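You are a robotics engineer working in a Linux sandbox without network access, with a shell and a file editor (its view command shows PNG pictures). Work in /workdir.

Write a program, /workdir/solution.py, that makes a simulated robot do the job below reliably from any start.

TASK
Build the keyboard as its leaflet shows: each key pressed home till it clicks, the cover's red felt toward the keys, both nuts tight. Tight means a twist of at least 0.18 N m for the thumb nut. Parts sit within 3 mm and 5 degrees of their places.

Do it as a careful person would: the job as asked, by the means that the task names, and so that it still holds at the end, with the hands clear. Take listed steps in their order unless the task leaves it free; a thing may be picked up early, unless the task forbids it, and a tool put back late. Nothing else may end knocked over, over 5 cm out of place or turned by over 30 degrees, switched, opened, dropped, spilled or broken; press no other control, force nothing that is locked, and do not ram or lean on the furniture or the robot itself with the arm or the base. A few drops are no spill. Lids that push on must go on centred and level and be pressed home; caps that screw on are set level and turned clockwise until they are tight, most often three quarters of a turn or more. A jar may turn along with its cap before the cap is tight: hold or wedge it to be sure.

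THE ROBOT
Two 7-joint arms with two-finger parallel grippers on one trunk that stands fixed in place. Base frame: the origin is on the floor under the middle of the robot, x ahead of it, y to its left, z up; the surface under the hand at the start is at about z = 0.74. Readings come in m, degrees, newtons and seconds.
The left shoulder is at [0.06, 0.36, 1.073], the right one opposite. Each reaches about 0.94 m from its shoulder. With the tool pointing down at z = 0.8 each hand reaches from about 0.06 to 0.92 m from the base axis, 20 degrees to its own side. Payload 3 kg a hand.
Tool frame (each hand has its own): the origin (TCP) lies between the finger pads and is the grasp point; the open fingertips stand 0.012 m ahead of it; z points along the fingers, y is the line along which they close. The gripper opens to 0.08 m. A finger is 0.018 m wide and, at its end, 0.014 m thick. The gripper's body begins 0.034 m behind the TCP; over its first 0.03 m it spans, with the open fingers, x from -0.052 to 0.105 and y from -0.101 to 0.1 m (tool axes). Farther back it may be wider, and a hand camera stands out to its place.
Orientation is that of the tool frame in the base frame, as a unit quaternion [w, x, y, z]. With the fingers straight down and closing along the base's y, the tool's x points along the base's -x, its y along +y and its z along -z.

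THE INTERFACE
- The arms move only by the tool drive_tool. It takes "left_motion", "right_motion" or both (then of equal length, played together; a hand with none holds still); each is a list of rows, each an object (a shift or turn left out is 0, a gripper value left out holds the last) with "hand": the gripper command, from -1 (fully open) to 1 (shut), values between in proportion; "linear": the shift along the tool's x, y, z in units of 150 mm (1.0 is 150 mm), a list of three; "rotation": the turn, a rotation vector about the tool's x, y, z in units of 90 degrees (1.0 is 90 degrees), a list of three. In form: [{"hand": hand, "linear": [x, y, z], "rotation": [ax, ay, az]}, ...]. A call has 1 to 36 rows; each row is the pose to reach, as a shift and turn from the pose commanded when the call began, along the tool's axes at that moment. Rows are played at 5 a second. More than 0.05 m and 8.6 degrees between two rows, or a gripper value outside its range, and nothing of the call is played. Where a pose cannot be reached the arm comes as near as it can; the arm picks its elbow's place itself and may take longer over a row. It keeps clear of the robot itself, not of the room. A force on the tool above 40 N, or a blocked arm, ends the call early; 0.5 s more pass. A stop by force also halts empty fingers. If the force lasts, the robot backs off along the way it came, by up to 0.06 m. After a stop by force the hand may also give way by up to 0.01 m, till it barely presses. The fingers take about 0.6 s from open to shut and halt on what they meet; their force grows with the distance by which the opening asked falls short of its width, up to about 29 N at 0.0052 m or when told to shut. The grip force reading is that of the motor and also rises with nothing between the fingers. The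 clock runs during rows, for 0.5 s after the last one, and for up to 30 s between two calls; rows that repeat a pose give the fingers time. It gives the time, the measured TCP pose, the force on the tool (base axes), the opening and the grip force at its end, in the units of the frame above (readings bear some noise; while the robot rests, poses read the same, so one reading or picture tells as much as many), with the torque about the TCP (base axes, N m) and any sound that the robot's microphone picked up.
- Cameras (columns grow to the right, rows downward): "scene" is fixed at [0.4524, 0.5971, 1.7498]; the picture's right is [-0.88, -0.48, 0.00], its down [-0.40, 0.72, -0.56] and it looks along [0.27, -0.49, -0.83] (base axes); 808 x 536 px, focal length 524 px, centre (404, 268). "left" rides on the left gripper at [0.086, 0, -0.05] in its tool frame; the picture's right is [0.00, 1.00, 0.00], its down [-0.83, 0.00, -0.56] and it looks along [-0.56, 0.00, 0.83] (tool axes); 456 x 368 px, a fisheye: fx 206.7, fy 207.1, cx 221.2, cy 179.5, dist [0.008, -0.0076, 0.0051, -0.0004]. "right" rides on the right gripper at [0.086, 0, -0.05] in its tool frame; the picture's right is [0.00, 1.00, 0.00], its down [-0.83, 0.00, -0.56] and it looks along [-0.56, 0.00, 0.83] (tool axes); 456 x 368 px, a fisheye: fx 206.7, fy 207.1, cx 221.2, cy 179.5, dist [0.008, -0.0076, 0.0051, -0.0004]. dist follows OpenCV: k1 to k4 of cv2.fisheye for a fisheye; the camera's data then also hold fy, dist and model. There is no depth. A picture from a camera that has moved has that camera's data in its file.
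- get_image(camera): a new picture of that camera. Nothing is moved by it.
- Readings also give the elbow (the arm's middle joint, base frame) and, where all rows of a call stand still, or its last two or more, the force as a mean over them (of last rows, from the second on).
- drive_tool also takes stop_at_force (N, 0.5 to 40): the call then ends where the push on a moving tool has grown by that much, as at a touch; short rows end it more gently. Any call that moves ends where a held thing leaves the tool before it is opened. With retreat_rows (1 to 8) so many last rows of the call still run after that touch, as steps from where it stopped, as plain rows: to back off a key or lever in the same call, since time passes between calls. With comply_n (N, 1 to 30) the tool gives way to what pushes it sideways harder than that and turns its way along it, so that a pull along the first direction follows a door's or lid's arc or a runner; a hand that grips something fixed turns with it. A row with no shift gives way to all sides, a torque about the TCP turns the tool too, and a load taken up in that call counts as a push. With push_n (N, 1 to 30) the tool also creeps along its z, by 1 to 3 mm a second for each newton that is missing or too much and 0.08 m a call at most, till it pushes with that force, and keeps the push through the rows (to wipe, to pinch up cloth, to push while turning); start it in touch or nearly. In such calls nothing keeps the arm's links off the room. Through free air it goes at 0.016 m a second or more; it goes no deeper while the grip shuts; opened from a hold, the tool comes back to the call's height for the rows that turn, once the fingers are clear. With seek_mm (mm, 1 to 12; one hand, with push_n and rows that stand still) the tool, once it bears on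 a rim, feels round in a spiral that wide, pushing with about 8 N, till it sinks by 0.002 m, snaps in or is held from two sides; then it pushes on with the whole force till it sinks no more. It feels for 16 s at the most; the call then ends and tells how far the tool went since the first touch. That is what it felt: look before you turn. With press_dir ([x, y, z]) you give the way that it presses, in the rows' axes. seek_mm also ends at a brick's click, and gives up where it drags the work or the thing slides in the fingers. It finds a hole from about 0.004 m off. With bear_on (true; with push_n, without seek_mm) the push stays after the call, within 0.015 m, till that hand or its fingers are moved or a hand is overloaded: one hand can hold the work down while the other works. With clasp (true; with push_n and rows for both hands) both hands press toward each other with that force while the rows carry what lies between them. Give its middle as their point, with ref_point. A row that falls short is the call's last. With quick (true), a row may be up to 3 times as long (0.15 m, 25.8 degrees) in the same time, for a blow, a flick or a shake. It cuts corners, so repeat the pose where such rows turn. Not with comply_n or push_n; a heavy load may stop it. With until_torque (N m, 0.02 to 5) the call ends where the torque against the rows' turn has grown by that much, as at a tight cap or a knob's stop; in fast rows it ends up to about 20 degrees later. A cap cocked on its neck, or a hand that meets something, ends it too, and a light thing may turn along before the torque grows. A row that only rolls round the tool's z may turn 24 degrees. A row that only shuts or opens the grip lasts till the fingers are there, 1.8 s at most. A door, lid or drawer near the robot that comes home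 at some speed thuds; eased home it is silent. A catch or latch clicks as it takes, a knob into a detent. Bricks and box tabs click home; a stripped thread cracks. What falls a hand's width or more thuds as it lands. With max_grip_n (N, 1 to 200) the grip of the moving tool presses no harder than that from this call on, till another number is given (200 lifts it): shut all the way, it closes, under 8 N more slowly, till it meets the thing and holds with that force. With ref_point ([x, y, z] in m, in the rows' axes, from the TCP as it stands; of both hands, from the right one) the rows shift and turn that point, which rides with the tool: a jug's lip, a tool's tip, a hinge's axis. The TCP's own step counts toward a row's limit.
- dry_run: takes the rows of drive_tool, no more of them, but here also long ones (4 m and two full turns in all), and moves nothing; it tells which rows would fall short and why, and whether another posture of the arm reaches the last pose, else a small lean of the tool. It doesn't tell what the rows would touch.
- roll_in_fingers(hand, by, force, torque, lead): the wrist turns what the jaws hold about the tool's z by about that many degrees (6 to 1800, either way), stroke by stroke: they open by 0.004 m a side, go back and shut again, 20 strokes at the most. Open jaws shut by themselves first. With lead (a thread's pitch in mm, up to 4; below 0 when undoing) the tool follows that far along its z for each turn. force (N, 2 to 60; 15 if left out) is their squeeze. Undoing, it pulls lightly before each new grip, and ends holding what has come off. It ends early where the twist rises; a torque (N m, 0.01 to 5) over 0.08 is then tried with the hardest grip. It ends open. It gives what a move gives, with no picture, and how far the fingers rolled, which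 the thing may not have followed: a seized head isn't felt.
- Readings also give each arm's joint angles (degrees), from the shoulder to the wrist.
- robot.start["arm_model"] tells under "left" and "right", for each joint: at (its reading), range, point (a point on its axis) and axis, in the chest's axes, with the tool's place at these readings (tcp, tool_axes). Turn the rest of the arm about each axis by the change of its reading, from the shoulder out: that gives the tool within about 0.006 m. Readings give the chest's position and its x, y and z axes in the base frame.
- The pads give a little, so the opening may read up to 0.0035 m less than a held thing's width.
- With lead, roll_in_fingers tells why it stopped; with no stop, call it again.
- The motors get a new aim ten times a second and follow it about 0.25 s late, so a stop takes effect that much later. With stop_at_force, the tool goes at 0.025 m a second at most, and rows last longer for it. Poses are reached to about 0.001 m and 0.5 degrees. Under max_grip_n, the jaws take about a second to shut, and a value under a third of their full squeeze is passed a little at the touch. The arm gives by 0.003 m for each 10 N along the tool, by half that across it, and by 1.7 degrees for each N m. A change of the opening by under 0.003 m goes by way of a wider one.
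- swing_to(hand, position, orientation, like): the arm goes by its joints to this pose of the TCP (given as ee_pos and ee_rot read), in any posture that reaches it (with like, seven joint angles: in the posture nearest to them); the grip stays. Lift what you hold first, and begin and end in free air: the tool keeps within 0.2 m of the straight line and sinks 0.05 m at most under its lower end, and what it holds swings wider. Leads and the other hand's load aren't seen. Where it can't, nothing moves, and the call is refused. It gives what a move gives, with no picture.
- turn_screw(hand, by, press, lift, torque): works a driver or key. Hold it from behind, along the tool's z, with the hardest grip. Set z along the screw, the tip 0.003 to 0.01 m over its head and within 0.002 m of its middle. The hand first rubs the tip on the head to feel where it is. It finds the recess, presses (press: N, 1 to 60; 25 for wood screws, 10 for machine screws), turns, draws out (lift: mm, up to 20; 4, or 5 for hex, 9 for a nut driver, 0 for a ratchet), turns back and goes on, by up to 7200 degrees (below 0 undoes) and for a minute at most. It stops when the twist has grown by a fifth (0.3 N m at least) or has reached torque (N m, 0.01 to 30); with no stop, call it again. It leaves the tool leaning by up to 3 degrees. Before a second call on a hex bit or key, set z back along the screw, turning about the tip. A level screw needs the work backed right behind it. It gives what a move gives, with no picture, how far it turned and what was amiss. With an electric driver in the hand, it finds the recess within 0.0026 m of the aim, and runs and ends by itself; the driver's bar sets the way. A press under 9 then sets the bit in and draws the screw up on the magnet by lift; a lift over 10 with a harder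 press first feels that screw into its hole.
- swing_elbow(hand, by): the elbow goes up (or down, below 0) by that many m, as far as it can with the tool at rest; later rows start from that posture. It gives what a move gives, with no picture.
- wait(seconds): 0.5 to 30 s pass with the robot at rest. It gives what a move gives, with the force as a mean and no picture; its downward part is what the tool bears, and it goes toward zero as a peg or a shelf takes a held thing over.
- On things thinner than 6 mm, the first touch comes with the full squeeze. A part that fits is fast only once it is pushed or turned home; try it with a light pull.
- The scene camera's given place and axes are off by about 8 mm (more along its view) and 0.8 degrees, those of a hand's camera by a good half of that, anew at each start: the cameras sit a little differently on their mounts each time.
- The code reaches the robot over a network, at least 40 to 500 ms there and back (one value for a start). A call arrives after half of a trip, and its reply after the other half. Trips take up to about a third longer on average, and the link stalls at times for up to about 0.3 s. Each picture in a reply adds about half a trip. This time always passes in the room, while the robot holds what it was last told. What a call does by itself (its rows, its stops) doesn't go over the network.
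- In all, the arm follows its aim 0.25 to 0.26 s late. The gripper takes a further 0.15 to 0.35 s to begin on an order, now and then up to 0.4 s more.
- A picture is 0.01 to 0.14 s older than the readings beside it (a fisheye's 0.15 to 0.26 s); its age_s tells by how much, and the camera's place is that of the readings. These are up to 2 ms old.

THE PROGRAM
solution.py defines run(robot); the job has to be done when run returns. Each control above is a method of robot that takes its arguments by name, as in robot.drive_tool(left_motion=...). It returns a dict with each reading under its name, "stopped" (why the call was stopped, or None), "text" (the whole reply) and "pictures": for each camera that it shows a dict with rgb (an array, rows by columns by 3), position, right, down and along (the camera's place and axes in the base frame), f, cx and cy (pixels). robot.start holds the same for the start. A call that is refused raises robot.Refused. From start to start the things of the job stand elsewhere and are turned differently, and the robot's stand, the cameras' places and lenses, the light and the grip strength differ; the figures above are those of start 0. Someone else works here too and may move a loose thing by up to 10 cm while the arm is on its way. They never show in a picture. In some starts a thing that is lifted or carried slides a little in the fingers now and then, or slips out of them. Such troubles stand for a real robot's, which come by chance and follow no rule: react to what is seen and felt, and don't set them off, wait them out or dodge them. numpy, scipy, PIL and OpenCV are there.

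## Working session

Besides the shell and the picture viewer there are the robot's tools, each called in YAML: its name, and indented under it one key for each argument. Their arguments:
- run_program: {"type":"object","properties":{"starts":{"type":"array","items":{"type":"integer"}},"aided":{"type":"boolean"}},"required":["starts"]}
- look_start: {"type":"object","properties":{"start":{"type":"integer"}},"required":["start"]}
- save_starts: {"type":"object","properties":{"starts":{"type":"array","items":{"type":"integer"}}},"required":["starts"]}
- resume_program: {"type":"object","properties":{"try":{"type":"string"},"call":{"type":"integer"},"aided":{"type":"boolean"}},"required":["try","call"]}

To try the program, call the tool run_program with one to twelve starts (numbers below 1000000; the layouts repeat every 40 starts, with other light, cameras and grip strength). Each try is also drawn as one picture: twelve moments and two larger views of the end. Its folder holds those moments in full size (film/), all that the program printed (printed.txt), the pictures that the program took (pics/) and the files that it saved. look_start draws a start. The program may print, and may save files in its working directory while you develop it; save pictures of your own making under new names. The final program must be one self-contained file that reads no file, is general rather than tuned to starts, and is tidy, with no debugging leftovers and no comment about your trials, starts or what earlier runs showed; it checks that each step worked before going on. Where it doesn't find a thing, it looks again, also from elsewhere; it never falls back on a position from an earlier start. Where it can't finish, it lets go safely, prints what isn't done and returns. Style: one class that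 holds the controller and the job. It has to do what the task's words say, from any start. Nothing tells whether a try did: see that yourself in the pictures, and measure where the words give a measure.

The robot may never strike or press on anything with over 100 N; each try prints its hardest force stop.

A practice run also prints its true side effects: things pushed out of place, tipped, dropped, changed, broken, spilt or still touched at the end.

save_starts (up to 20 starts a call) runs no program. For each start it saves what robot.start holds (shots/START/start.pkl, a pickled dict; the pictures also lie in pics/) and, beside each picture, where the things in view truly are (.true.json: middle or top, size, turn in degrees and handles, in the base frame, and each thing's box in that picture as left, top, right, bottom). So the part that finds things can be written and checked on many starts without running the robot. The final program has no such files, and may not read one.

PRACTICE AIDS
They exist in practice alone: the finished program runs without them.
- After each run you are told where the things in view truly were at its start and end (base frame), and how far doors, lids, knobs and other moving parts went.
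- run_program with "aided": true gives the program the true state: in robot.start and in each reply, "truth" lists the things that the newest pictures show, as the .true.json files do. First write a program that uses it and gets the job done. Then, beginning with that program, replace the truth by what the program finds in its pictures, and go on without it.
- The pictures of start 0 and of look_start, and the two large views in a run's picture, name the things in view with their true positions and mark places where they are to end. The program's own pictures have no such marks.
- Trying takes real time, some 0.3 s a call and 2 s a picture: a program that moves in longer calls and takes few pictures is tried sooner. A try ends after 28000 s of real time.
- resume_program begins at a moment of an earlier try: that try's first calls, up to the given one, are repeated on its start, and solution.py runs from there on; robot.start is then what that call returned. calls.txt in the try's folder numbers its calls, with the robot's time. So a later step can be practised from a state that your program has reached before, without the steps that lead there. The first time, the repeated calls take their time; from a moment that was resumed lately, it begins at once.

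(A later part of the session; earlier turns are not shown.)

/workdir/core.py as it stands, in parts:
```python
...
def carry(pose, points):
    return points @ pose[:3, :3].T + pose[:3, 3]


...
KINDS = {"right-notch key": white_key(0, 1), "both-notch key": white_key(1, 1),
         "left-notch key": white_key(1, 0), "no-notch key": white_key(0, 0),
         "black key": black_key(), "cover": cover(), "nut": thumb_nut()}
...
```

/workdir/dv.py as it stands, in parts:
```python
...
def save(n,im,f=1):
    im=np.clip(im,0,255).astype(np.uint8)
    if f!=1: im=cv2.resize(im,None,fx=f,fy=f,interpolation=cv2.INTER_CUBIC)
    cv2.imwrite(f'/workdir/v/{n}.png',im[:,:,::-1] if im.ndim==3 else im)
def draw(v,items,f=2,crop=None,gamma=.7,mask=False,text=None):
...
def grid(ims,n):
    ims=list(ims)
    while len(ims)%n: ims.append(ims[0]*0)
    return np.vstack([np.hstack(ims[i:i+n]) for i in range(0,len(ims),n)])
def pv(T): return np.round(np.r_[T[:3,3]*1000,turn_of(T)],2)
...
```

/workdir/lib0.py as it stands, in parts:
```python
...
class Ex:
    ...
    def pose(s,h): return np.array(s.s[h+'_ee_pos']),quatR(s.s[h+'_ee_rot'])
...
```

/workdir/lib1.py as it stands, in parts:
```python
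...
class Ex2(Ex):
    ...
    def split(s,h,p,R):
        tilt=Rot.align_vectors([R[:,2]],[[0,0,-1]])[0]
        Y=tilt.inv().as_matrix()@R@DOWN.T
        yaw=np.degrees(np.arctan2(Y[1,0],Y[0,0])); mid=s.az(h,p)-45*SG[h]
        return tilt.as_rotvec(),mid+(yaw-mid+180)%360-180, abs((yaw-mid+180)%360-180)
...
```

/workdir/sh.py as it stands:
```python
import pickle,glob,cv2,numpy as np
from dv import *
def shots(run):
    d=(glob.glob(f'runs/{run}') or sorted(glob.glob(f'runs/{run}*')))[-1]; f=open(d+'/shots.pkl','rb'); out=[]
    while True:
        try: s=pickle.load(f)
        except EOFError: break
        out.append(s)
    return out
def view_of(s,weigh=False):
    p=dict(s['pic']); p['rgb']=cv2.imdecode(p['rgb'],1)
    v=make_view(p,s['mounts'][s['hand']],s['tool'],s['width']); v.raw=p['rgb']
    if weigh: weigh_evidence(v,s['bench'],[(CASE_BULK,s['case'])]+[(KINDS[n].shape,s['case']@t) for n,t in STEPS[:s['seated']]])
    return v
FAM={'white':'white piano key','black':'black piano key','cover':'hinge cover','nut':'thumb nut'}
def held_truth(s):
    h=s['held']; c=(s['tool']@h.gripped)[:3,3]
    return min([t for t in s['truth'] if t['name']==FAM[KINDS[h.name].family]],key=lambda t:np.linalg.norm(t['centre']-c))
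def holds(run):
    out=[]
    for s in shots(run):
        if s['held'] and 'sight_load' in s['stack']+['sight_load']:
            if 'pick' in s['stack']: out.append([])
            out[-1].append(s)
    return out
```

View /workdir/v/a.png

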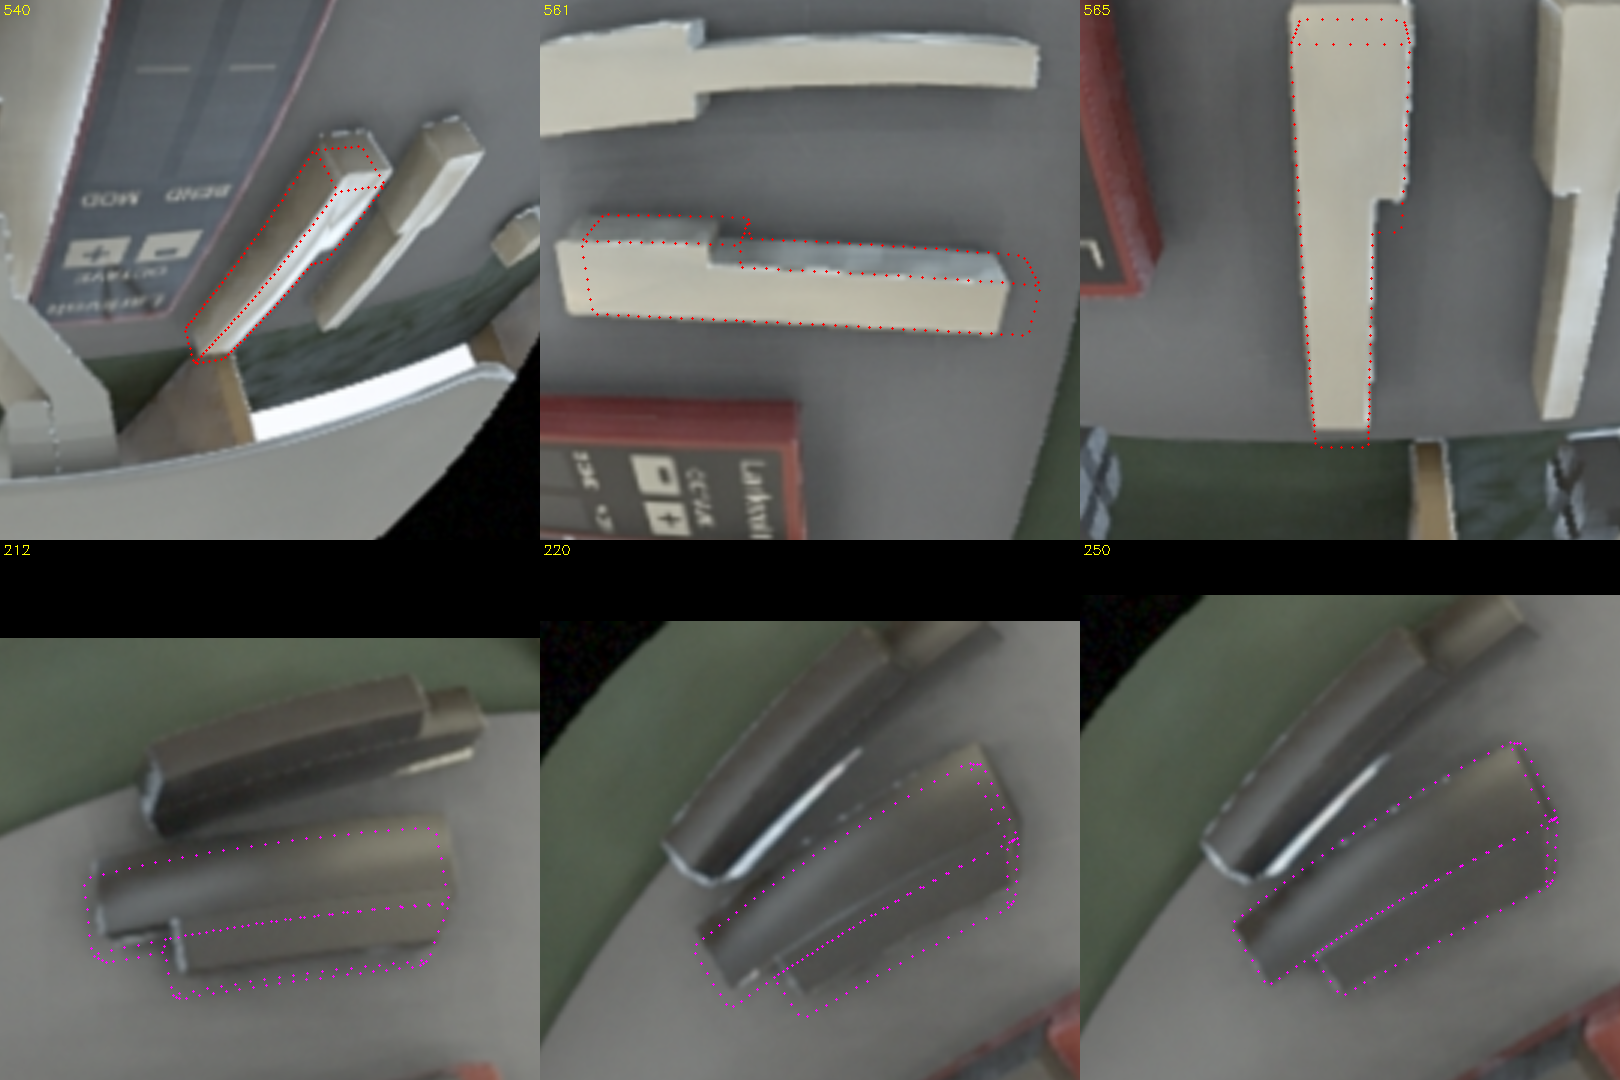

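```bash
cd /workdir && W=190 ./lg 019_start2 1040 1420 | grep -v -E "recover|look_for_missing|inspect <|nudge <|hemmed|pick <|sight_seat" | head -70;  grep -E "found" runs/019_start2/log.txt | awk '{n=substr($2,2)+0} n>1040' | sed -E 's/ +/ /g' | cut -c1-170 | head -30
```

```text
 1770.6 #1042 fit_held 0.82 [-0.4 -0.4 0 0 0 -0.1] | d [0 0 0.2] yaw 0 tilt 0/1
 1770.6 #1042 lower_in [21.5 47 15 0 0 0]
 1781.7 #1048 fit_held 0.65 [-0.6 0.1 0 0 0 0] | d [-0.5 0.1 0.5] yaw -0 tilt 0/1
 1789.5 #1051  r 28 sf [674.1 -74.8 811.9] yaw 180 lean 7 F [1.1, -0.3, -0.8] M 0.04 w 11.3 j5 44 STOP row 6 (right hand): force
 1792.6 #1052 lower_in = 0.0138 
 1795.5 #1054 press black key [21.5 47 15 0 0 0] 7
 1801.2 #1057  r 14 sf [677.8 -74.8 808.1] yaw -180 lean 1 F [0.1, 0.5, -0.6] M 0.02 w 0.1 j5 42 HEARD snap STOP row 11 (right hand): force
 1802.9 #1058 press = -0.0000 
 1802.9 #1058 do_step black key [21.5 -23.5 15 0 0 0]
 1826.0 #1075 SETBACK in inspect: the black key is no longer where it was
 1858.4 #1095 inspect = None <black key [726.5 -504.5 750.8 -0.6 -148.6 100.3] sc 0.60 b 0.35 in 0.88 ar 0.04 ld 0.07 riv | d [-1.5 2.5 4.8] yaw -178 tilt 112/90> cpu 12
 1858.4 #1096 dry: row 4, 5, 6, 7, 8, 9, 10, 11, 12, 13 (row 4: joint 1, 2 at its end (1 is at the shoulder); short by 0.007 m and 20.0 degrees; another posture of the arm reaches the last 
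 1858.4 #1097 dry: row 4, 5, 6, 7, 8, 9, 10, 11, 12, 13 (row 4: joint 1, 2 at its end (1 is at the shoulder); short by 0.007 m and 20.0 degrees; another posture of the arm reaches the last 
 1858.4 #1098 dry: row 4, 5, 6, 7, 8, 9, 10, 11, 12 (row 4: joint 1, 2 at its end (1 is at the shoulder); short by 0.007 m and 20.0 degrees; another posture of the arm reaches the last pose
 1858.4 #1098 best_push = <push right [776.8 -507.3 765.1] yaw -1 lean 0 op 0 way 179 len 0.03> 
 1871.0 #1101 confirm = [-6.3 -0.6 5.9 -0.2 0.7 -0.1] 
 1905.8 #1124 SETBACK in inspect: the black key is no longer where it was
 1946.4 #1149 SETBACK in inspect: the black key is no longer where it was
 1986.5 #1174 inspect = None <black key [695.4 -505.6 746 -0.4 -127.1 127.1] sc 0.58 b 0.31 in 0.94 ar 0.05 ld 0.06 riv | d [-0.6 1.4 0] yaw -179 tilt 90/90> cpu 9
 1986.5 #1175 choose_move = <move right [695.4 -505.8 757.3] yaw 90 lean 31 op 80 tw 0 n 2 cost 5.9 -> [588.9 -446.5 770.9] yaw -30 lean 45> 
 1996.6 #1178 confirm = [-0.5 0.1 0.8 0 0 0] 
 2001.4 #1180  r 16 sf [694.9 -505.6 765.9] yaw 90 lean 31 F [-0.4, 1.1, 0.1] M 0.0 w 80.0 j5 82 STOP row 13 (right hand): force
 2003.1 #1181 SETBACK in pick: the hand touched something on its way to the black key
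 2045.3 #1206 inspect = None <black key [694.1 -505.5 746.3 -0.2 -127.2 127.1] sc 0.57 b 0.30 in 0.95 ar 0.05 ld 0.06 riv | d [-0.9 1.5 0.3] yaw 180 tilt 90/90> cpu 17
 2045.3 #1206 best_push = <push right [717.9 -532.5 754.6] yaw 90 lean 0 op 0 way 90 len 0.018000000000000002> 
 2061.4 #1209 confirm = [-0.3 -0.3 0.2 0 0 0] 
 2068.9 #1212  r 7 sf [717.8 -528.3 754.8] yaw 90 lean 0 F [-0.6, -0.1, -0.3] M 0.01 w 0.5 j5 72 STOP row 4 (right hand): force
 2086.4 #1224 SETBACK in inspect: the black key is no longer where it was
 2107.4 #1236 SETBACK in inspect: the black key is no longer where it was
 2145.7 #1256 SETBACK in inspect: the black key is no longer where it was
 2180.7 #1276 SETBACK in inspect: the black key is no longer where it was
 2214.5 #1296 SETBACK in inspect: the black key is no longer where it was
 2248.7 #1316 SETBACK in inspect: the black key is no longer where it was
 2282.5 #1336 inspect = None <black key [695 -504.5 757.6 0.3 130.4 -123.6] sc 0.54 b 0.31 in 0.81 ar 0.03 ld 0.05 riv | d [0 0.5 11.6] yaw -180 tilt 93/90> cpu 11
 2282.5 #1337 choose_move = <move right [695 -512.8 759.3] yaw -90 lean 50 op 80 tw 0 n 2 cost 6.6 -> [580.5 -442.9 775.2] yaw 120 lean 43> 
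 2297.6 #1341 confirm = [2.6 -5.4 -5.8 -0.3 -0.2 0.1] 
 2309.5 #1349 fit_held SLID 0.35 [0 1.4 1.5 0.1 0 0] | d [0.1 -1 10.6] yaw -103 tilt 93/90
 2309.5 #1349 set_down [579.4 -441 767 0 0 30] [579.4 -441 767 0 0 30]
 2321.1 #1355 fit_held 0.41 [0 0.1 0.1 0.1 0.1 0.1] | d [6.2 -10.4 0.9] yaw 0 tilt 0/1
 2325.7 #1357  r 12 sf [581.4 -443.2 774.4] yaw 120 lean 43 F [0.1, -0.3, -0.5] M -0.02 w 75.8 j5 87 STOP row 9 (right hand): force
 2339.6 #1368 inspect = None <black key [572.2 -430.5 767.3 0 0 29.4] sc 0.73 b 0.49 in 0.91 ar 0.10 ld 0.11 riv | d [-1.8 -0.5 0.3] yaw -1 tilt 0/0> cpu 6
 2339.6 #1369 choose_move = <move right [568.7 -432.5 780.2] yaw 29 lean 0 op 27 tw 0 n 1 cost 2.1 -> [677.4 -145.7 793.5] yaw -0 lean 0> 
 2349.4 #1372 confirm = [-3 -4 0.5 0 0 0.4] 
 2359.8 #1378 fit_held 0.59 [0.4 0.7 0 0 0.1 -0.1] | d [-1.2 0.7 0.5] yaw 0 tilt 0/0
 2359.8 #1378 lower_in [21.5 -23.5 15 0 0 0]
 2367.5 #1383 fit_held 0.48 [0.3 -0.1 0 0 0 0] | d [-0.5 0.4 0.3] yaw -0 tilt 0/1
 2374.2 #1386  r 11 sf [676.9 -144.8 816.2] yaw -0 lean 7 F [0.0, -0.3, 0.8] M -0.01 w 11.3 j5 89 STOP row 7 (right hand): force
 2378.7 #1390 fit_held 0.51 [0.5 -0.2 0 0 0 0] | d [-1 -0.7 0.2] yaw -0 tilt 0/0
 2388.7 #1393  r 26 sf [672 -145.2 811.9] yaw -0 lean 7 F [1.3, 0.4, -0.1] M 0.0 w 11.3 j5 88 STOP row 16 (right hand): force
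 2391.7 #1394  r 12 sf [677 -145 808.2] yaw 0 lean 0 F [0.6, -0.3, -0.1] M -0.03 w 11.3 j5 84 STOP row 12 (right hand): force
 2391.7 #1394 lower_in = 0.0143 cpu 3
 2394.8 #1396 press black key [21.5 -23.5 15 0 0 0] 7
 2401.0 #1399  r 14 sf [681.2 -145.2 808.1] yaw 0 lean 0 F [-0.2, 0.0, 0.5] M -0.01 w 0.0 j5 83 HEARD snap STOP row 11 (right hand): force
 2402.6 #1400 press = 0.0004 
 2402.6 #1400 do_step cover [70 0 23.5 0 0 0]
 2413.9 #1409 inspect = None <cover [654.2 -369.7 757.2 0 0 1.8] sc 0.99 b 0.65 in 0.73 ar 0.09 ld 0.22 riv | d [-0.8 0.3 0.2] yaw -0 tilt 0/0> 
 2413.9 #1410 choose_move = <move right [653.5 -346.2 766.6] yaw 92 lean 0 op 64 tw 0 n 1 cost 0.8 -> [730.1 -98.6 798.7] yaw 90 lean 0> 
 2420.3 #1413 confirm = [1.1 1.3 -0.4 0 0 -0.1] 
 2430.4 #1419 fit_held SLID 0.78 [-0.9 2.4 -1.1 0 0.1 0.1] | d [-0.8 2.6 -0.2] yaw -0 tilt 0/0
 2430.4 #1419 lower_in [70 0 23.5 0 0 0]
 1812.9 #1067 found <black key [ 725.7 -505.5 749.1 0.3 146.5 -104.5] sc 0.62 b 0.35 in 0.91 ar 0.01 ld 0.11 riv | d [-2.3 1.5 3.1] yaw -177 tilt 109/90>
 1826.0 #1075 found <black key [ 726.7 -504.6 751.3 0.9 -149.8 94.2] sc 0.55 b 0.30 in 0.89 ar 0.08 ld 0.06 riv | d [-1.3 2.4 5.3] yaw -178 tilt 116/90>
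 1836.9 #1079 found <black key [ 728.2 -497.5 767. 1.5 1.4 -0.9] sc 0.59 b 0.41 in 0.94 ar 0.36 ld 0.00 riv | d [ 0.2 9.5 21. ] yaw 2 tilt 2/90>
 1845.8 #1087 found <black key [ 727.4 -505.3 748.4 3.8 -130.2 117.8] sc 0.61 b 0.35 in 0.87 ar 0.01 ld 0.02 riv | d [-0.6 1.7 2.4] yaw -178 tilt 96/90>
 1858.4 #1095 found <black key [ 726.5 -504.5 750.8 -0.6 -148.6 100.3] sc 0.60 b 0.35 in 0.88 ar 0.04 ld 0.07 riv | d [-1.5 2.5 4.8] yaw -178 tilt 112/90>
 1892.7 #1116 found <black key [ 695.7 -505.3 745.8 -0.6 -127. 127. ] sc 0.58 b 0.31 in 0.93 ar 0.05 ld 0.02 riv | d [-0.3 1.7 -0.2] yaw -180 tilt 90/90>
 1915.6 #1128 found <black key [ 696.5 -505.7 749.5 -0.5 -147.2 103.3] sc 0.62 b 0.33 in 0.98 ar 0.00 ld 0.03 riv | d [0.5 1.3 3.5] yaw -179 tilt 110/90>
 1920.9 #1132 found <black key [ 694.2 -509.8 745.9 -0.1 127.2 -127.3] sc 0.69 b 0.41 in 0.92 ar 0.00 ld 0.05 riv | d [-1.8 -2.8 -0.1] yaw -179 tilt 90/90>
 1933.6 #1141 found <black key [ 696.9 -507.6 750.6 0. -144.7 106.3] sc 0.66 b 0.39 in 0.89 ar 0.01 ld 0.04 riv | d [ 0.9 -0.6 4.6] yaw -179 tilt 107/90>
 1956.4 #1153 found <black key [ 696.6 -505.8 749.5 -0.3 -147.3 103.2] sc 0.60 b 0.31 in 0.99 ar 0.02 ld 0.02 riv | d [0.6 1.2 3.5] yaw -179 tilt 110/90>
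 1961.7 #1157 found <black key [ 694.2 -509.6 745.9 -0. -127.3 127.3] sc 0.65 b 0.37 in 0.93 ar 0.00 ld 0.03 riv | d [-1.8 -2.6 -0.1] yaw -179 tilt 90/90>
 1974.2 #1166 found <black key [ 695.4 -508.7 745.8 -1.2 -126.7 126.7] sc 0.56 b 0.30 in 0.86 ar 0.00 ld 0.04 riv | d [-0.6 -1.7 -0.2] yaw 180 tilt 90/90>
 2029.4 #1198 found <black key [ 691.7 -507.7 750.6 0.1 143.4 -107.7] sc 0.65 b 0.38 in 0.90 ar 0.00 ld 0.04 riv | d [-3.3 -0.7 4.6] yaw -180 tilt 106/90>
 2097.9 #1228 found <black key [ 694.6 -496.8 755.8 -178.8 1. -0.5] sc 0.61 b 0.44 in 0.92 ar 0.35 ld 0.00 riv | d [-0.4 8.2 9.8] yaw -1 tilt 179/90>
 2119.7 #1240 found <black key [ 695. -496.6 755. 1. 178.9 0.4] sc 0.64 b 0.48 in 0.93 ar 0.37 ld 0.02 riv | d [-0. 8.4 9. ] yaw 179 tilt 179/90>
 2129.6 #1248 found <black key [ 691.8 -505.5 751.3 -0.3 -152.1 95.5] sc 0.59 b 0.33 in 0.90 ar 0.01 ld 0.02 riv | d [-3.2 -0.5 5.3] yaw 180 tilt 116/90>
 2157.3 #1260 found <black key [ 695.1 -496.6 755.4 1. 179.7 1.9] sc 0.61 b 0.44 in 0.93 ar 0.37 ld 0.00 riv | d [0.1 8.4 9.4] yaw 179 tilt 179/90>
 2167.0 #1268 found <black key [ 691.7 -505.5 751.2 -0.4 -152.4 95.3] sc 0.62 b 0.35 in 0.90 ar 0.00 ld 0.03 riv | d [-3.3 -0.5 5.2] yaw 180 tilt 116/90>
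 2191.6 #1280 found <black key [ 694.9 -496.5 755.4 0.9 179.6 1.9] sc 0.63 b 0.46 in 0.93 ar 0.36 ld 0.00 riv | d [-0.1 8.5 9.4] yaw 179 tilt 179/90>
 2201.0 #1288 found <black key [ 691.7 -505.5 751.6 0.6 151.6 -95.2] sc 0.62 b 0.35 in 0.90 ar 0.00 ld 0.04 riv | d [-3.3 -0.5 5.6] yaw -180 tilt 116/90>
 2225.6 #1300 found <black key [ 695.2 -496.7 754.6 -1.1 -180. -1.3] sc 0.64 b 0.47 in 0.93 ar 0.37 ld 0.01 riv | d [0.2 8.3 8.6] yaw 179 tilt 179/90>
 2235.1 #1308 found <black key [ 696.2 -505.3 751.1 -0.3 -152. 95.1] sc 0.61 b 0.35 in 0.90 ar 0.02 ld 0.02 riv | d [ 1.2 -0.3 5.1] yaw 179 tilt 116/90>
 2260.0 #1320 found <black key [ 695.1 -497. 766.9 0.3 -2.2 179.5] sc 0.59 b 0.42 in 0.93 ar 0.38 ld 0.00 riv | d [ 0.1 8. 20.9] yaw 180 tilt 1/90>
 2269.4 #1328 found <black key [ 691.7 -505.2 751.5 0.4 151.6 -95.5] sc 0.62 b 0.34 in 0.92 ar 0.00 ld 0.03 riv | d [-3.3 -0.2 5.5] yaw -180 tilt 116/90>
 2339.6 #1368 found <black key [ 572.2 -430.5 767.3 -0. 0. 29.4] sc 0.73 b 0.49 in 0.91 ar 0.10 ld 0.11 riv | d [-1.8 -0.5 0.3] yaw -1 tilt 0/0>
```

```bash
cd /workdir && cat > w2.py <<'E'
from sh import *
# w2.py run from to x,y,z [r]: crops of all pictures between two calls, with the known loose parts
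r,a,b=sys.argv[1],int(sys.argv[2]),int(sys.argv[3]); p=np.array([*map(float,sys.argv[4].split(','))])/1000; rad=int(sys.argv[5]) if len(sys.argv)>5 else 65
ims=[]
for s in shots(r):
    if a<=s['n']<=b and len(ims)<12:
        v=view_of(s)
        it=[(KINDS[q.name].shape,q.pose) for q in s['loose'] if np.linalg.norm(q.pose[:3,3]-p)<.1] if len(sys.argv)>6 else []
        ims.append(draw(v,it,f=3,gamma=.55,crop=(p,rad),text=f"#{s['n']} {s['stack'][-1] if s['stack'] else ''}"))
save('a',grid(ims,4 if len(ims)>6 else 3))
E
python3 w2.py 019_start2 1224 1260 695,-506,746 60; python3 - <<'E'
from sh import *
S=shots('019_start2'); s=[s for s in S if s['n']==1236][0]; print(pv(s['bench']), carry(s['bench'],np.array([0,-.3687,0])))
E
```

```text
[ 660.19 -121.22  765.93   -0.01    0.01   -0.13] [ 0.66 -0.49  0.77]
```

View /workdir/v/a.png

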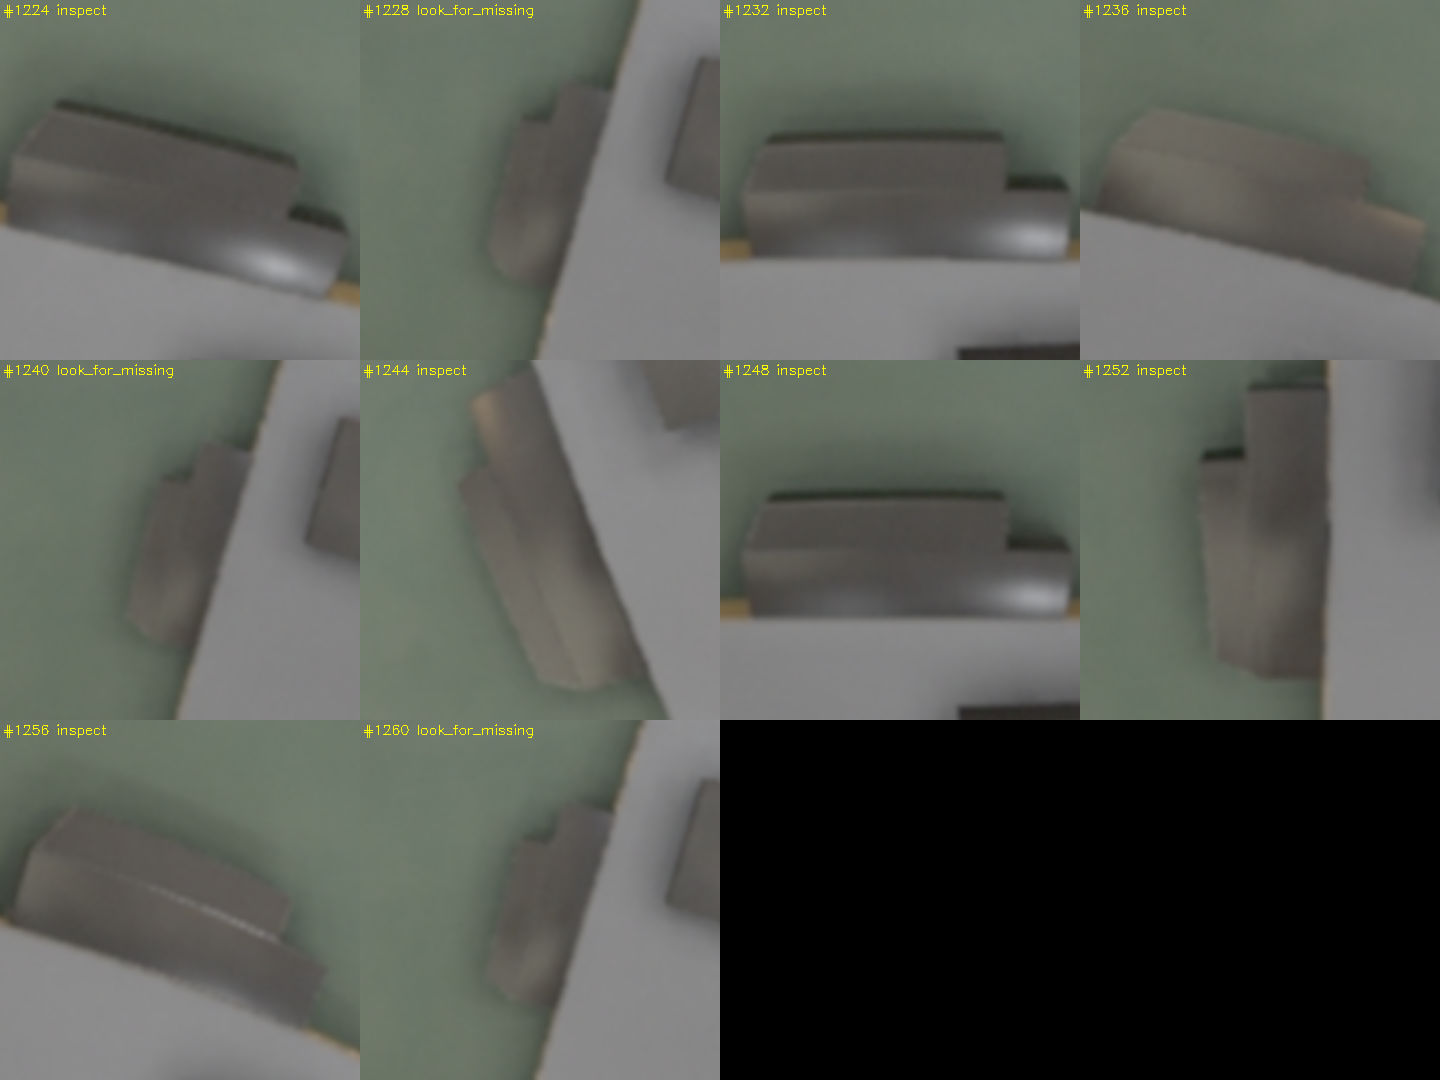

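```bash
cd /workdir && W=150 ./lg 019_start2 480 600 | grep -E "fit_held|STOP|HEARD|SETBACK|lower_in|choose" | head -50; echo; W=150 ./lg 019_start0 950 1110 | grep -E "fit_held|STOP|HEARD|SETBACK|lower_in|choose" | head -50
```

```text
 801.3 #481 fit_held 0.53 [-0.4 -0.2 0.3 0.1 -0.1 -0.1] | d [-0.6 0 0.3] yaw 180 tilt 0/179
 810.6 #487  r 11 sf [654.2 -133.1 803.9] yaw -180 lean 31 F [-0.2, -0.6, 0.1] M 0.02 w 8.6 j5 -45 STOP row 6 (right hand): force
 811.9 #488  r 7 sf [654.4 -133.2 803.8] yaw -180 lean 31 F [0.5, 0.1, 1.1] M -0.02 w 8.6 j5 -45 STOP row 3 (right hand): force
 816.3 #492 fit_held 0.47 [-0.4 -0.3 0.2 0.1 -0.1 -0.1] | d [-0.3 -0.2 0.7] yaw 180 tilt 0/179
 821.7 #494  r 10 sf [655.9 -133.5 804.1] yaw -180 lean 31 F [-0.1, 0.3, -0.2] M -0.01 w 8.6 j5 -45 STOP row 6 (right hand): force
 822.9 #495  r 7 sf [656.2 -133.3 804] yaw -180 lean 31 F [0.2, -0.9, 0.9] M 0.01 w 8.6 j5 -45 STOP row 3 (right hand): force
 827.3 #499 fit_held 0.57 [-1.1 -0.2 0.4 0 -0.2 -0.2] | d [-1.2 0.3 0.6] yaw 180 tilt 0/179
 833.7 #502  r 10 sf [653.3 -133 804] yaw -180 lean 31 F [-0.3, -0.3, 0.4] M -0.01 w 8.6 j5 -44 STOP row 6 (right hand): force
 834.9 #503  r 7 sf [653.5 -133 803.9] yaw -180 lean 31 F [-0.3, -0.9, 1.4] M -0.01 w 8.6 j5 -44 STOP row 3 (right hand): force
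 839.4 #507 fit_held 0.52 [-0.5 -0.4 0.3 0.1 -0.1 -0.2] | d [-0.2 -0.2 1.2] yaw 180 tilt 0/179
 842.0 #508  r 8 sf [652.9 -132.5 812.1] yaw -180 lean 31 F [0.6, 0.6, 1.0] M 0.0 w 8.6 j5 -44 STOP row 4 (right hand): force
 846.4 #512 fit_held 0.45 [-0.4 -0.3 0.2 0.1 0 -0.2] | d [-0.7 -0.6 0.5] yaw -180 tilt 0/179
 854.4 #516  r 10 sf [654.2 -133.6 803.8] yaw -180 lean 31 F [0.0, -0.6, 0.5] M -0.01 w 8.6 j5 -44 STOP row 8 (right hand): force
 856.0 #517  r 6 sf [654.2 -133.6 803.8] yaw -180 lean 31 F [1.0, 0.3, 0.1] M -0.01 w 8.6 j5 -44 STOP row 4 (right hand): force
 859.3 #519 SETBACK in lower_in: the both-notch key does not go into its place
 888.4 #533 fit_held 0.53 [-0.4 -0.6 0.3 0.2 0 -0.3] | d [-0.7 -0.4 0.3] yaw 180 tilt 0/180
 893.0 #535  r 12 sf [357.8 -219.1 768] yaw 150 lean 31 F [0.7, 0.6, 0.1] M 0.0 w 8.6 j5 -62 STOP row 8 (right hand): force
 907.3 #547 choose_move = <move right [358 -218.6 759.1] yaw 150 lean 31 op 26 tw 0 n 2 cost 5.4 -> [354.8 -211.6 798.1] yaw 120 lean 59> 
 930.5 #561 fit_held 0.38 [0.1 0.1 0.1 0 0 0] | d [-2 1 -0.8] yaw 180 tilt 180/180
 935.5 #564 fit_held SLID 0.59 [-2.9 -0.1 -0.4 0 0.9 -0.1] | d [0.1 -0.1 -4.5] yaw 0 tilt 89/90
 957.3 #580 choose_move = <move right [365 -235.4 796.8] yaw -61 lean 59 op 26 tw 0 n 1 cost 3.3 -> [657.1 -133.4 794] yaw 180 lean 31> 
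 978.1 #590 fit_held SLID 0.56 [5.7 0.1 0.2 0 -6 0.1] | d [-1 1.2 5.9] yaw 179 tilt 96/90
 978.1 #590 lower_in [0 -11.8 9 0 0 0]
 988.4 #595 fit_held SLID 0.50 [-3.2 0.1 -0.2 0 0.4 0.1] | d [2.7 0 -1.3] yaw 1 tilt 1/5

 1629.7 #952 fit_held 0.67 [-0.2 0.9 0 0 0 -0.2] | d [0.5 0.9 -0.9] yaw 0 tilt 0/1
 1638.9 #957  r 10 sf [726.7 -118.7 813.6] yaw 1 lean 7 F [-0.2, 0.5, 1.2] M 0.01 w 9.9 j5 -3 STOP row 10 (right hand): force
 1643.3 #961 fit_held 0.38 [0.1 0.5 0 0 0 -0.1] | d [-0.1 0.2 7.4] yaw -0 tilt 0/2
 1650.3 #964  r 10 sf [725.8 -117.8 813.4] yaw 0 lean 7 F [0.3, -1.3, 0.5] M -0.04 w 9.9 j5 -3 STOP row 10 (right hand): force
 1654.7 #968 fit_held 0.41 [-0.1 0.4 0 0 0 -0.1] | d [0.4 0.5 7.3] yaw 0 tilt 0/2
 1657.9 #969  r 6 sf [726.8 -117.3 819.5] yaw 0 lean 5 F [0.4, -1.6, 0.8] M 0.01 w 9.9 j5 -3 STOP row 5 (right hand): force
 1662.3 #973 fit_held 0.45 [0.1 0.4 0 0 0 -0.1] | d [-0.2 0.5 7.3] yaw 0 tilt 1/1
 1665.3 #974  r 6 sf [726.7 -116.7 821.3] yaw 0 lean 3 F [-2.1, -0.7, 2.1] M 0.04 w 9.9 j5 -2 STOP row 4 (right hand): force
 1668.6 #976 SETBACK in lower_in: the black key does not go into its place
 1696.4 #990 fit_held SLID 0.55 [-3 0.5 0.3 0 -6.1 -0.2] | d [-2.3 -0.6 7.8] yaw -0 tilt 6/1
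 1699.9 #992  r 12 sf [630.7 -333.4 790.2] yaw 30 lean 6 F [0.1, 0.8, -0.2] M 0.02 w 9.9 j5 1 STOP row 3 (right hand): force
 1716.8 #1005 choose_move = <move right [627.4 -333 779.8] yaw 30 lean 0 op 27 tw 0 n 1 cost 0.6 -> [727.4 -117.8 793.9] yaw 0 lean 0> 
 1735.5 #1015 fit_held 0.34 [0.3 0.4 0 0 0 -0.1] | d [0.2 0.3 -0.1] yaw -0 tilt 0/4
 1735.5 #1015 lower_in [21.5 -47 15 0 0 0]
 1742.9 #1020 fit_held 0.43 [-0.6 0.5 0 0 0 -0.1] | d [-0.1 0.1 -0.7] yaw 0 tilt 0/3
 1748.7 #1023  r 10 sf [727.3 -117.9 815.2] yaw 0 lean 7 F [0.6, 0.5, -0.5] M 0.03 w 11.6 j5 5 STOP row 6 (right hand): force
 1753.0 #1027 fit_held 0.39 [-0.6 0.6 0 0 0 -0.1] | d [-0.4 0.1 -0.6] yaw -0 tilt 0/3
 1762.0 #1030  r 27 sf [723.9 -118.1 811.4] yaw 0 lean 7 F [0.9, 0.8, -0.2] M -0.03 w 11.6 j5 5 STOP row 13 (right hand): force
 1769.3 #1032 lower_in = 0.0030 
 1778.1 #1037  r 14 sf [730.6 -116.6 807.9] yaw 0 lean 0 F [0.0, 0.2, 0.6] M 0.01 w 0.1 j5 6 HEARD snap STOP row 10 (right hand): force
 1798.3 #1046  r 7 sf [696.6 -457.8 771.8] yaw 18 lean 7 F [-0.9, -0.7, 0.2] M 0.01 w 0.1 j5 3 STOP row 3 (right hand): force
 1816.0 #1057 SETBACK in inspect: a cover has been moved
 1825.4 #1062 choose_move = <move right [854 -436.4 768.4] yaw 26 lean 24 op 80 tw 0 n 2 cost 5.9 -> [693.9 -395.4 768.5] yaw 120 lean 24> 
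 1841.8 #1073 fit_held 0.48 [0 -0.4 0.3 0 0 0] | d [2.1 0.9 -0.2] yaw -5 tilt 0/1
 1847.0 #1076 fit_held 0.53 [0 -0.9 0.6 0 0.1 0] | d [-1.1 1.6 0.3] yaw -6 tilt 0/1
 1851.6 #1078  r 12 sf [694.2 -395.5 767.9] yaw 120 lean 24 F [0.5, 0.5, 1.9] M 0.01 w 76.6 j5 -4 STOP row 9 (right hand): force
 1869.2 #1091 choose_move = <move right [695.4 -387.9 779.8] yaw 35 lean 0 op 27 tw 0 n 1 cost 2.2 -> [726.9 -23.2 793.9] yaw -180 lean 0> 
 1887.7 #1101 fit_held 0.83 [-0.1 -0.6 0 0 0 -0.1] | d [-0.1 1.4 -0.4] yaw 0 tilt 0/2
 1887.7 #1101 lower_in [21.5 47 15 0 0 0]
 1892.2 #1103  r 16 q [712.2 -196.4 842.4] yaw 109 lean 0 F [-0.2, 3.0, -0.9] M -0.07 w 0.0 j5 -19 STOP row 8 (right hand): the held thing left the to
 1892.2 #1103 SETBACK in lower_in: the black key left the fingers
```

```bash
cd /workdir && W=200 ./lg 019_start2 400 481 | grep -v -E "inspect <|sight_seat|pick <" | tail -22; cat b1.py; python3 b1.py 019_start0 019_start2 019_start4 019_start8 019_start9 019_start10 019_start18 019_start35 2>&1 | cut -c1-170 | head -80
```

```text
 671.9 #401 press right-notch key [0 11.8 9 0 0 0] 7
 677.9 #404  r 14 sf [660.6 -114.3 796.6] yaw -0 lean 0 F [0.3, 0.1, 0.8] M -0.01 w 0.0 j5 47 HEARD snap STOP row 10 (right hand): force
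 679.5 #405 press = 0.0001 
 679.5 #405 do_step both-notch key [0 -11.8 9 0 0 0]
 705.5 #423 inspect = None <both-notch key [478.8 183.4 749.3 -68 68.2 -62.4] sc 1.13 b 0.85 in 0.94 ar 0.00 ld 0.00 riv no0.87 ri1.05 le1.05 | d [-0.2 -0.6 -0.7] yaw 90 tilt 90/90> cpu 8
 705.5 #424 choose_move = <move left [476.6 210.8 772.1] yaw -85 lean 53 op 34 tw 0 n 2 cost 7.4 -> [410.9 117.1 770.8] yaw -120 lean 42> 
 714.9 #427 confirm = [-1.5 0.2 0.9 0 0.1 0] 
 725.2 #433 fit_held 0.70 [0.3 0.3 0.2 0 0.1 0] | d [0.4 -1.3 -1.2] yaw 85 tilt 90/90
 725.2 #433 set_down [400.7 99.4 800 110.4 -29.6 110.4] [400.7 99.4 800 110.4 -29.6 110.4]
 730.3 #436 fit_held SLID 0.58 [-0.6 2.2 0.1 0 0.1 5.7] | d [-1.8 -2 0.5] yaw -91 tilt 90/90
 733.9 #438  l 12 sf [410.7 116.7 777.9] yaw -120 lean 48 F [0.3, -0.5, 0.7] M 0.0 w 17.0 j5 -8 STOP row 3 (left hand): force
 759.5 #458 inspect = None <both-notch key [399 95.5 800 110.4 -29.7 110.2] sc 1.01 b 0.73 in 0.91 ar 0.00 ld 0.00 riv no0.64 ri0.84 le0.84 | d [0 -0.5 0] yaw 23 tilt 90/90> cpu 6
 766.4 #460 choose_move = <move right [415.3 86.1 796.8] yaw -30 lean 59 op 26 tw 0 n 1 cost 3.9 -> [657.1 -134 793.9] yaw 180 lean 31> 
 771.8 #463 confirm = [-1.3 1.1 0.4 0 0.1 -0.2] 
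 782.8 #470 fit_held 0.85 [0.2 -0.1 0.3 0.1 -0.1 -0.1] | d [0.6 0.2 0.1] yaw 0 tilt 90/90
 782.8 #470 lower_in [0 -11.8 9 0 0 0]
 793.0 #475 fit_held 0.48 [-0.3 0 0.2 0 0 0] | d [-1 -0.3 0.7] yaw -180 tilt 0/179
 796.9 #477  r 8 sf [653.8 -132.7 811.8] yaw -180 lean 31 F [0.2, -0.3, -0.3] M 0.0 w 8.6 j5 -45 STOP row 5 (right hand): force
 801.3 #481 fit_held 0.53 [-0.4 -0.2 0.3 0.1 -0.1 -0.1] | d [-0.6 0 0.3] yaw 180 tilt 0/179
# list black insertion attempts
import re,sys,glob
for r in sys.argv[1:]:
    L=open(f'runs/{r}/log.txt').read().split('\n'); cur=None
    for l in L:
        m=re.search(r'#(\d+) +lower_in \[ *21.5 +(\S+)',l)
        if m: cur=[f"{r[9:]}#{m[1]} y{m[2]}"]; continue
        if 'choose_move = <' in l: mv=re.search(r'-> \[ *(\S+) +\S+ +(\S+) *\] yaw (\S+) lean (\d+)',l).groups()
        if cur is None: continue
        n=re.search(r'#(\d+)',l)
        if 'fit_held' in l: cur.append(f"p{n[1]}"+('S' if 'SLID' in l else ''))
        if 'STOP' in l: cur.append('z'+re.search(r'\] \[ *\S+ +\S+ +(\S+) *\]',l)[1])
        if 'lower_in =' in l or 'SETBACK' in l: print(*cur[:1],mv,*cur[1:12],'OK '+l.split('=')[1].strip()[:6] if '=' in l else 'FAIL'); cur=None
0#843 y70.5 ('726.8', '793.8', '0', '0') p848 z812. z811.1 OK 0.0037
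0#882 y0. ('727.5', '794.', '0', '0') p887 z815.3 p895 z815.3 p902 z815.5 p912S z812.8 OK 0.0018
0#947 y-47. ('727.5', '793.9', '0', '0') p952 z813.6 p961 z813.4 p968 z819.5 p973 z821.3 FAIL
0#1015 y-47. ('727.4', '793.9', '0', '0') p1020 z815.2 p1027 z811.4 OK 0.0030
0#1101 y47. ('726.9', '793.9', '-180', '0') z842.4 FAIL
0#1191 y47. ('727.1', '793.9', '0', '0') p1196 z817. p1206 z811.4 OK 0.0150
0#1312 y-23.5 ('727.5', '793.9', '-180', '0') p1317S z811.4 z809. OK 0.0154
2#911 y70.5 ('674.8', '794.3', '180', '0') p916 z812.2 OK 0.0030
2#949 y0. ('674.', '794.1', '-0', '0') p954 z811.4 z811.7 p966 z812.1 OK 0.0033
2#999 y-47. ('677.3', '794.1', '180', '0') p1005 z811.2 z800.9 OK 0.0038
2#1042 y47. ('674.9', '794.2', '180', '0') p1048 z811.9 OK 0.0138
2#1378 y-23.5 ('677.4', '793.5', '-0', '0') p1383 z816.2 p1390 z811.9 z808.2 OK 0.0143
4#664 y70.5 ('678.4', '794.2', '180', '0') p669 z814.7 p676 z811.3 z801.8 z801.8 OK 0.0079
4#715 y0. ('675.6', '793.9', '-0', '0') p720 z812.4 OK 0.0023
4#760 y-47. ('677.1', '794.', '180', '0') p766 z815.2 p773 z815.2 p779 z818.6 p786S p789 z818.6 FAIL
4#834 y-47. ('677.1', '793.7', '180', '0') p840 z815.6 p849 z816.1 p856S z815.7 p862 z811.6 z804.3 z801.6 z798.8 OK 0.0048
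4#942 y47. ('676.4', '794.1', '-0', '0') p947 z815.6 p955 z811.7 OK 0.0143
4#1044 y-23.5 ('677.1', '793.6', '-0', '0') p1049 z816.1 p1059 z812.3 z810.1 z809.4 z809.4 OK 0.0147
8#837 y70.5 ('727.6', '793.6', '0', '0') p843 z811.9 z800.4 z802. OK 0.0079
8#881 y0. ('728.3', '793.9', '-180', '0') p886 z811.7 z808.5 z807.4 z807.3 OK 0.0135
8#1031 y-47. ('727.', '793.9', '0', '0') p1036 z810.8 z810.2 OK 0.0030
8#1074 y47. ('727.4', '794.', '0', '0') p1079 z812.2 z808.8 OK 0.0154
8#1112 y-23.5 ('728.3', '794.', '0', '0') p1117 z814.7 p1124 z811.3 z808.4 OK 0.0146
9#616 y70.5 ('676.7', '795.2', '-180', '8') p622 z812.9 z811.1 z809.5 OK 0.0028
9#686 y0. ('679.2', '793.8', '0', '0') p691 z811.8 z798.6 OK 0.0036
9#726 y-47. ('677.8', '794.1', '-180', '0') p731 z812. OK 0.0030
9#767 y47. ('678.3', '794.3', '0', '0') p773 z822.1 p778 z815.2 p785S p788 z820.5 p793 z822.7 FAIL
9#959 y47. ('677.7', '793.8', '0', '0') p964 z811.8 z808.3 OK 0.0144
9#990 y-23.5 ('660.6', '794.9', '0', '8') p995S p998 z816. p1008 z816.1 p1015S p1018 z816.8 p1027 FAIL
9#1069 y-23.5 ('677.9', '793.5', '0', '0') p1075 z815.6 p1081 z811.4 OK 0.0146
10#1059 y70.5 ('729.3', '793.7', '180', '0') p1064 z815.4 p1073 z815.3 p1080 z815. p1088 z811.9 z802.5 z798. OK 0.0032
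10#1333 y0. ('726.5', '793.8', '-0', '0') p1338 z812.4 z800.4 z799.1 z797.4 OK 0.0038
10#1556 y-47. ('728.1', '793.7', '-0', '0') p1561 z812.5 z809.7 z809.1 z799.3 z799.1 OK 0.0043
18#647 y70.5 ('676.8', '795.2', '-180', '8') p653 z812.5 z812.2 p661 z815.8 p668 z812.5 z811.3 z803.9 z803.8 OK 0.0089
18#704 y0. ('678.', '793.5', '-0', '0') p709 z814.8 p718 z814.8 p728 z814.7 p735 z811.9 OK 0.0034
18#848 y-47. ('677.8', '793.6', '-180', '0') p853 z815.6 p859S z815.2 p865 z815.8 p871 z811.9 z796.6 OK 0.0025
18#915 y47. ('678.5', '794.', '-180', '0') p920S z815.2 p927 z815.6 p935 z815.2 p941 z811.6 OK 0.0149
18#981 y-23.5 ('678.6', '793.4', '0', '0') p986 z811.9 z808.2 OK 0.0148
35#686 y70.5 ('727.1', '794.2', '0', '0') p691 z811.7 z799.6 z800.6 OK 0.0066
35#728 y0. ('727.2', '794.6', '0', '24') p733 z811.8 z805.9 OK 0.0070
35#768 y-47. ('728.1', '794.2', '-180', '0') p774 z815.9 p780 z815.8 p790 z811.5 z800.4 z797. OK 0.0034
35#828 y47. ('725.4', '794.1', '0', '0') p833 z815.8 p841 z815.5 p851 z815.4 p857 z812.5 OK 0.0140
35#1062 y-23.5 ('727.6', '793.7', '0', '0') p1067 z811.3 OK 0.0150
```

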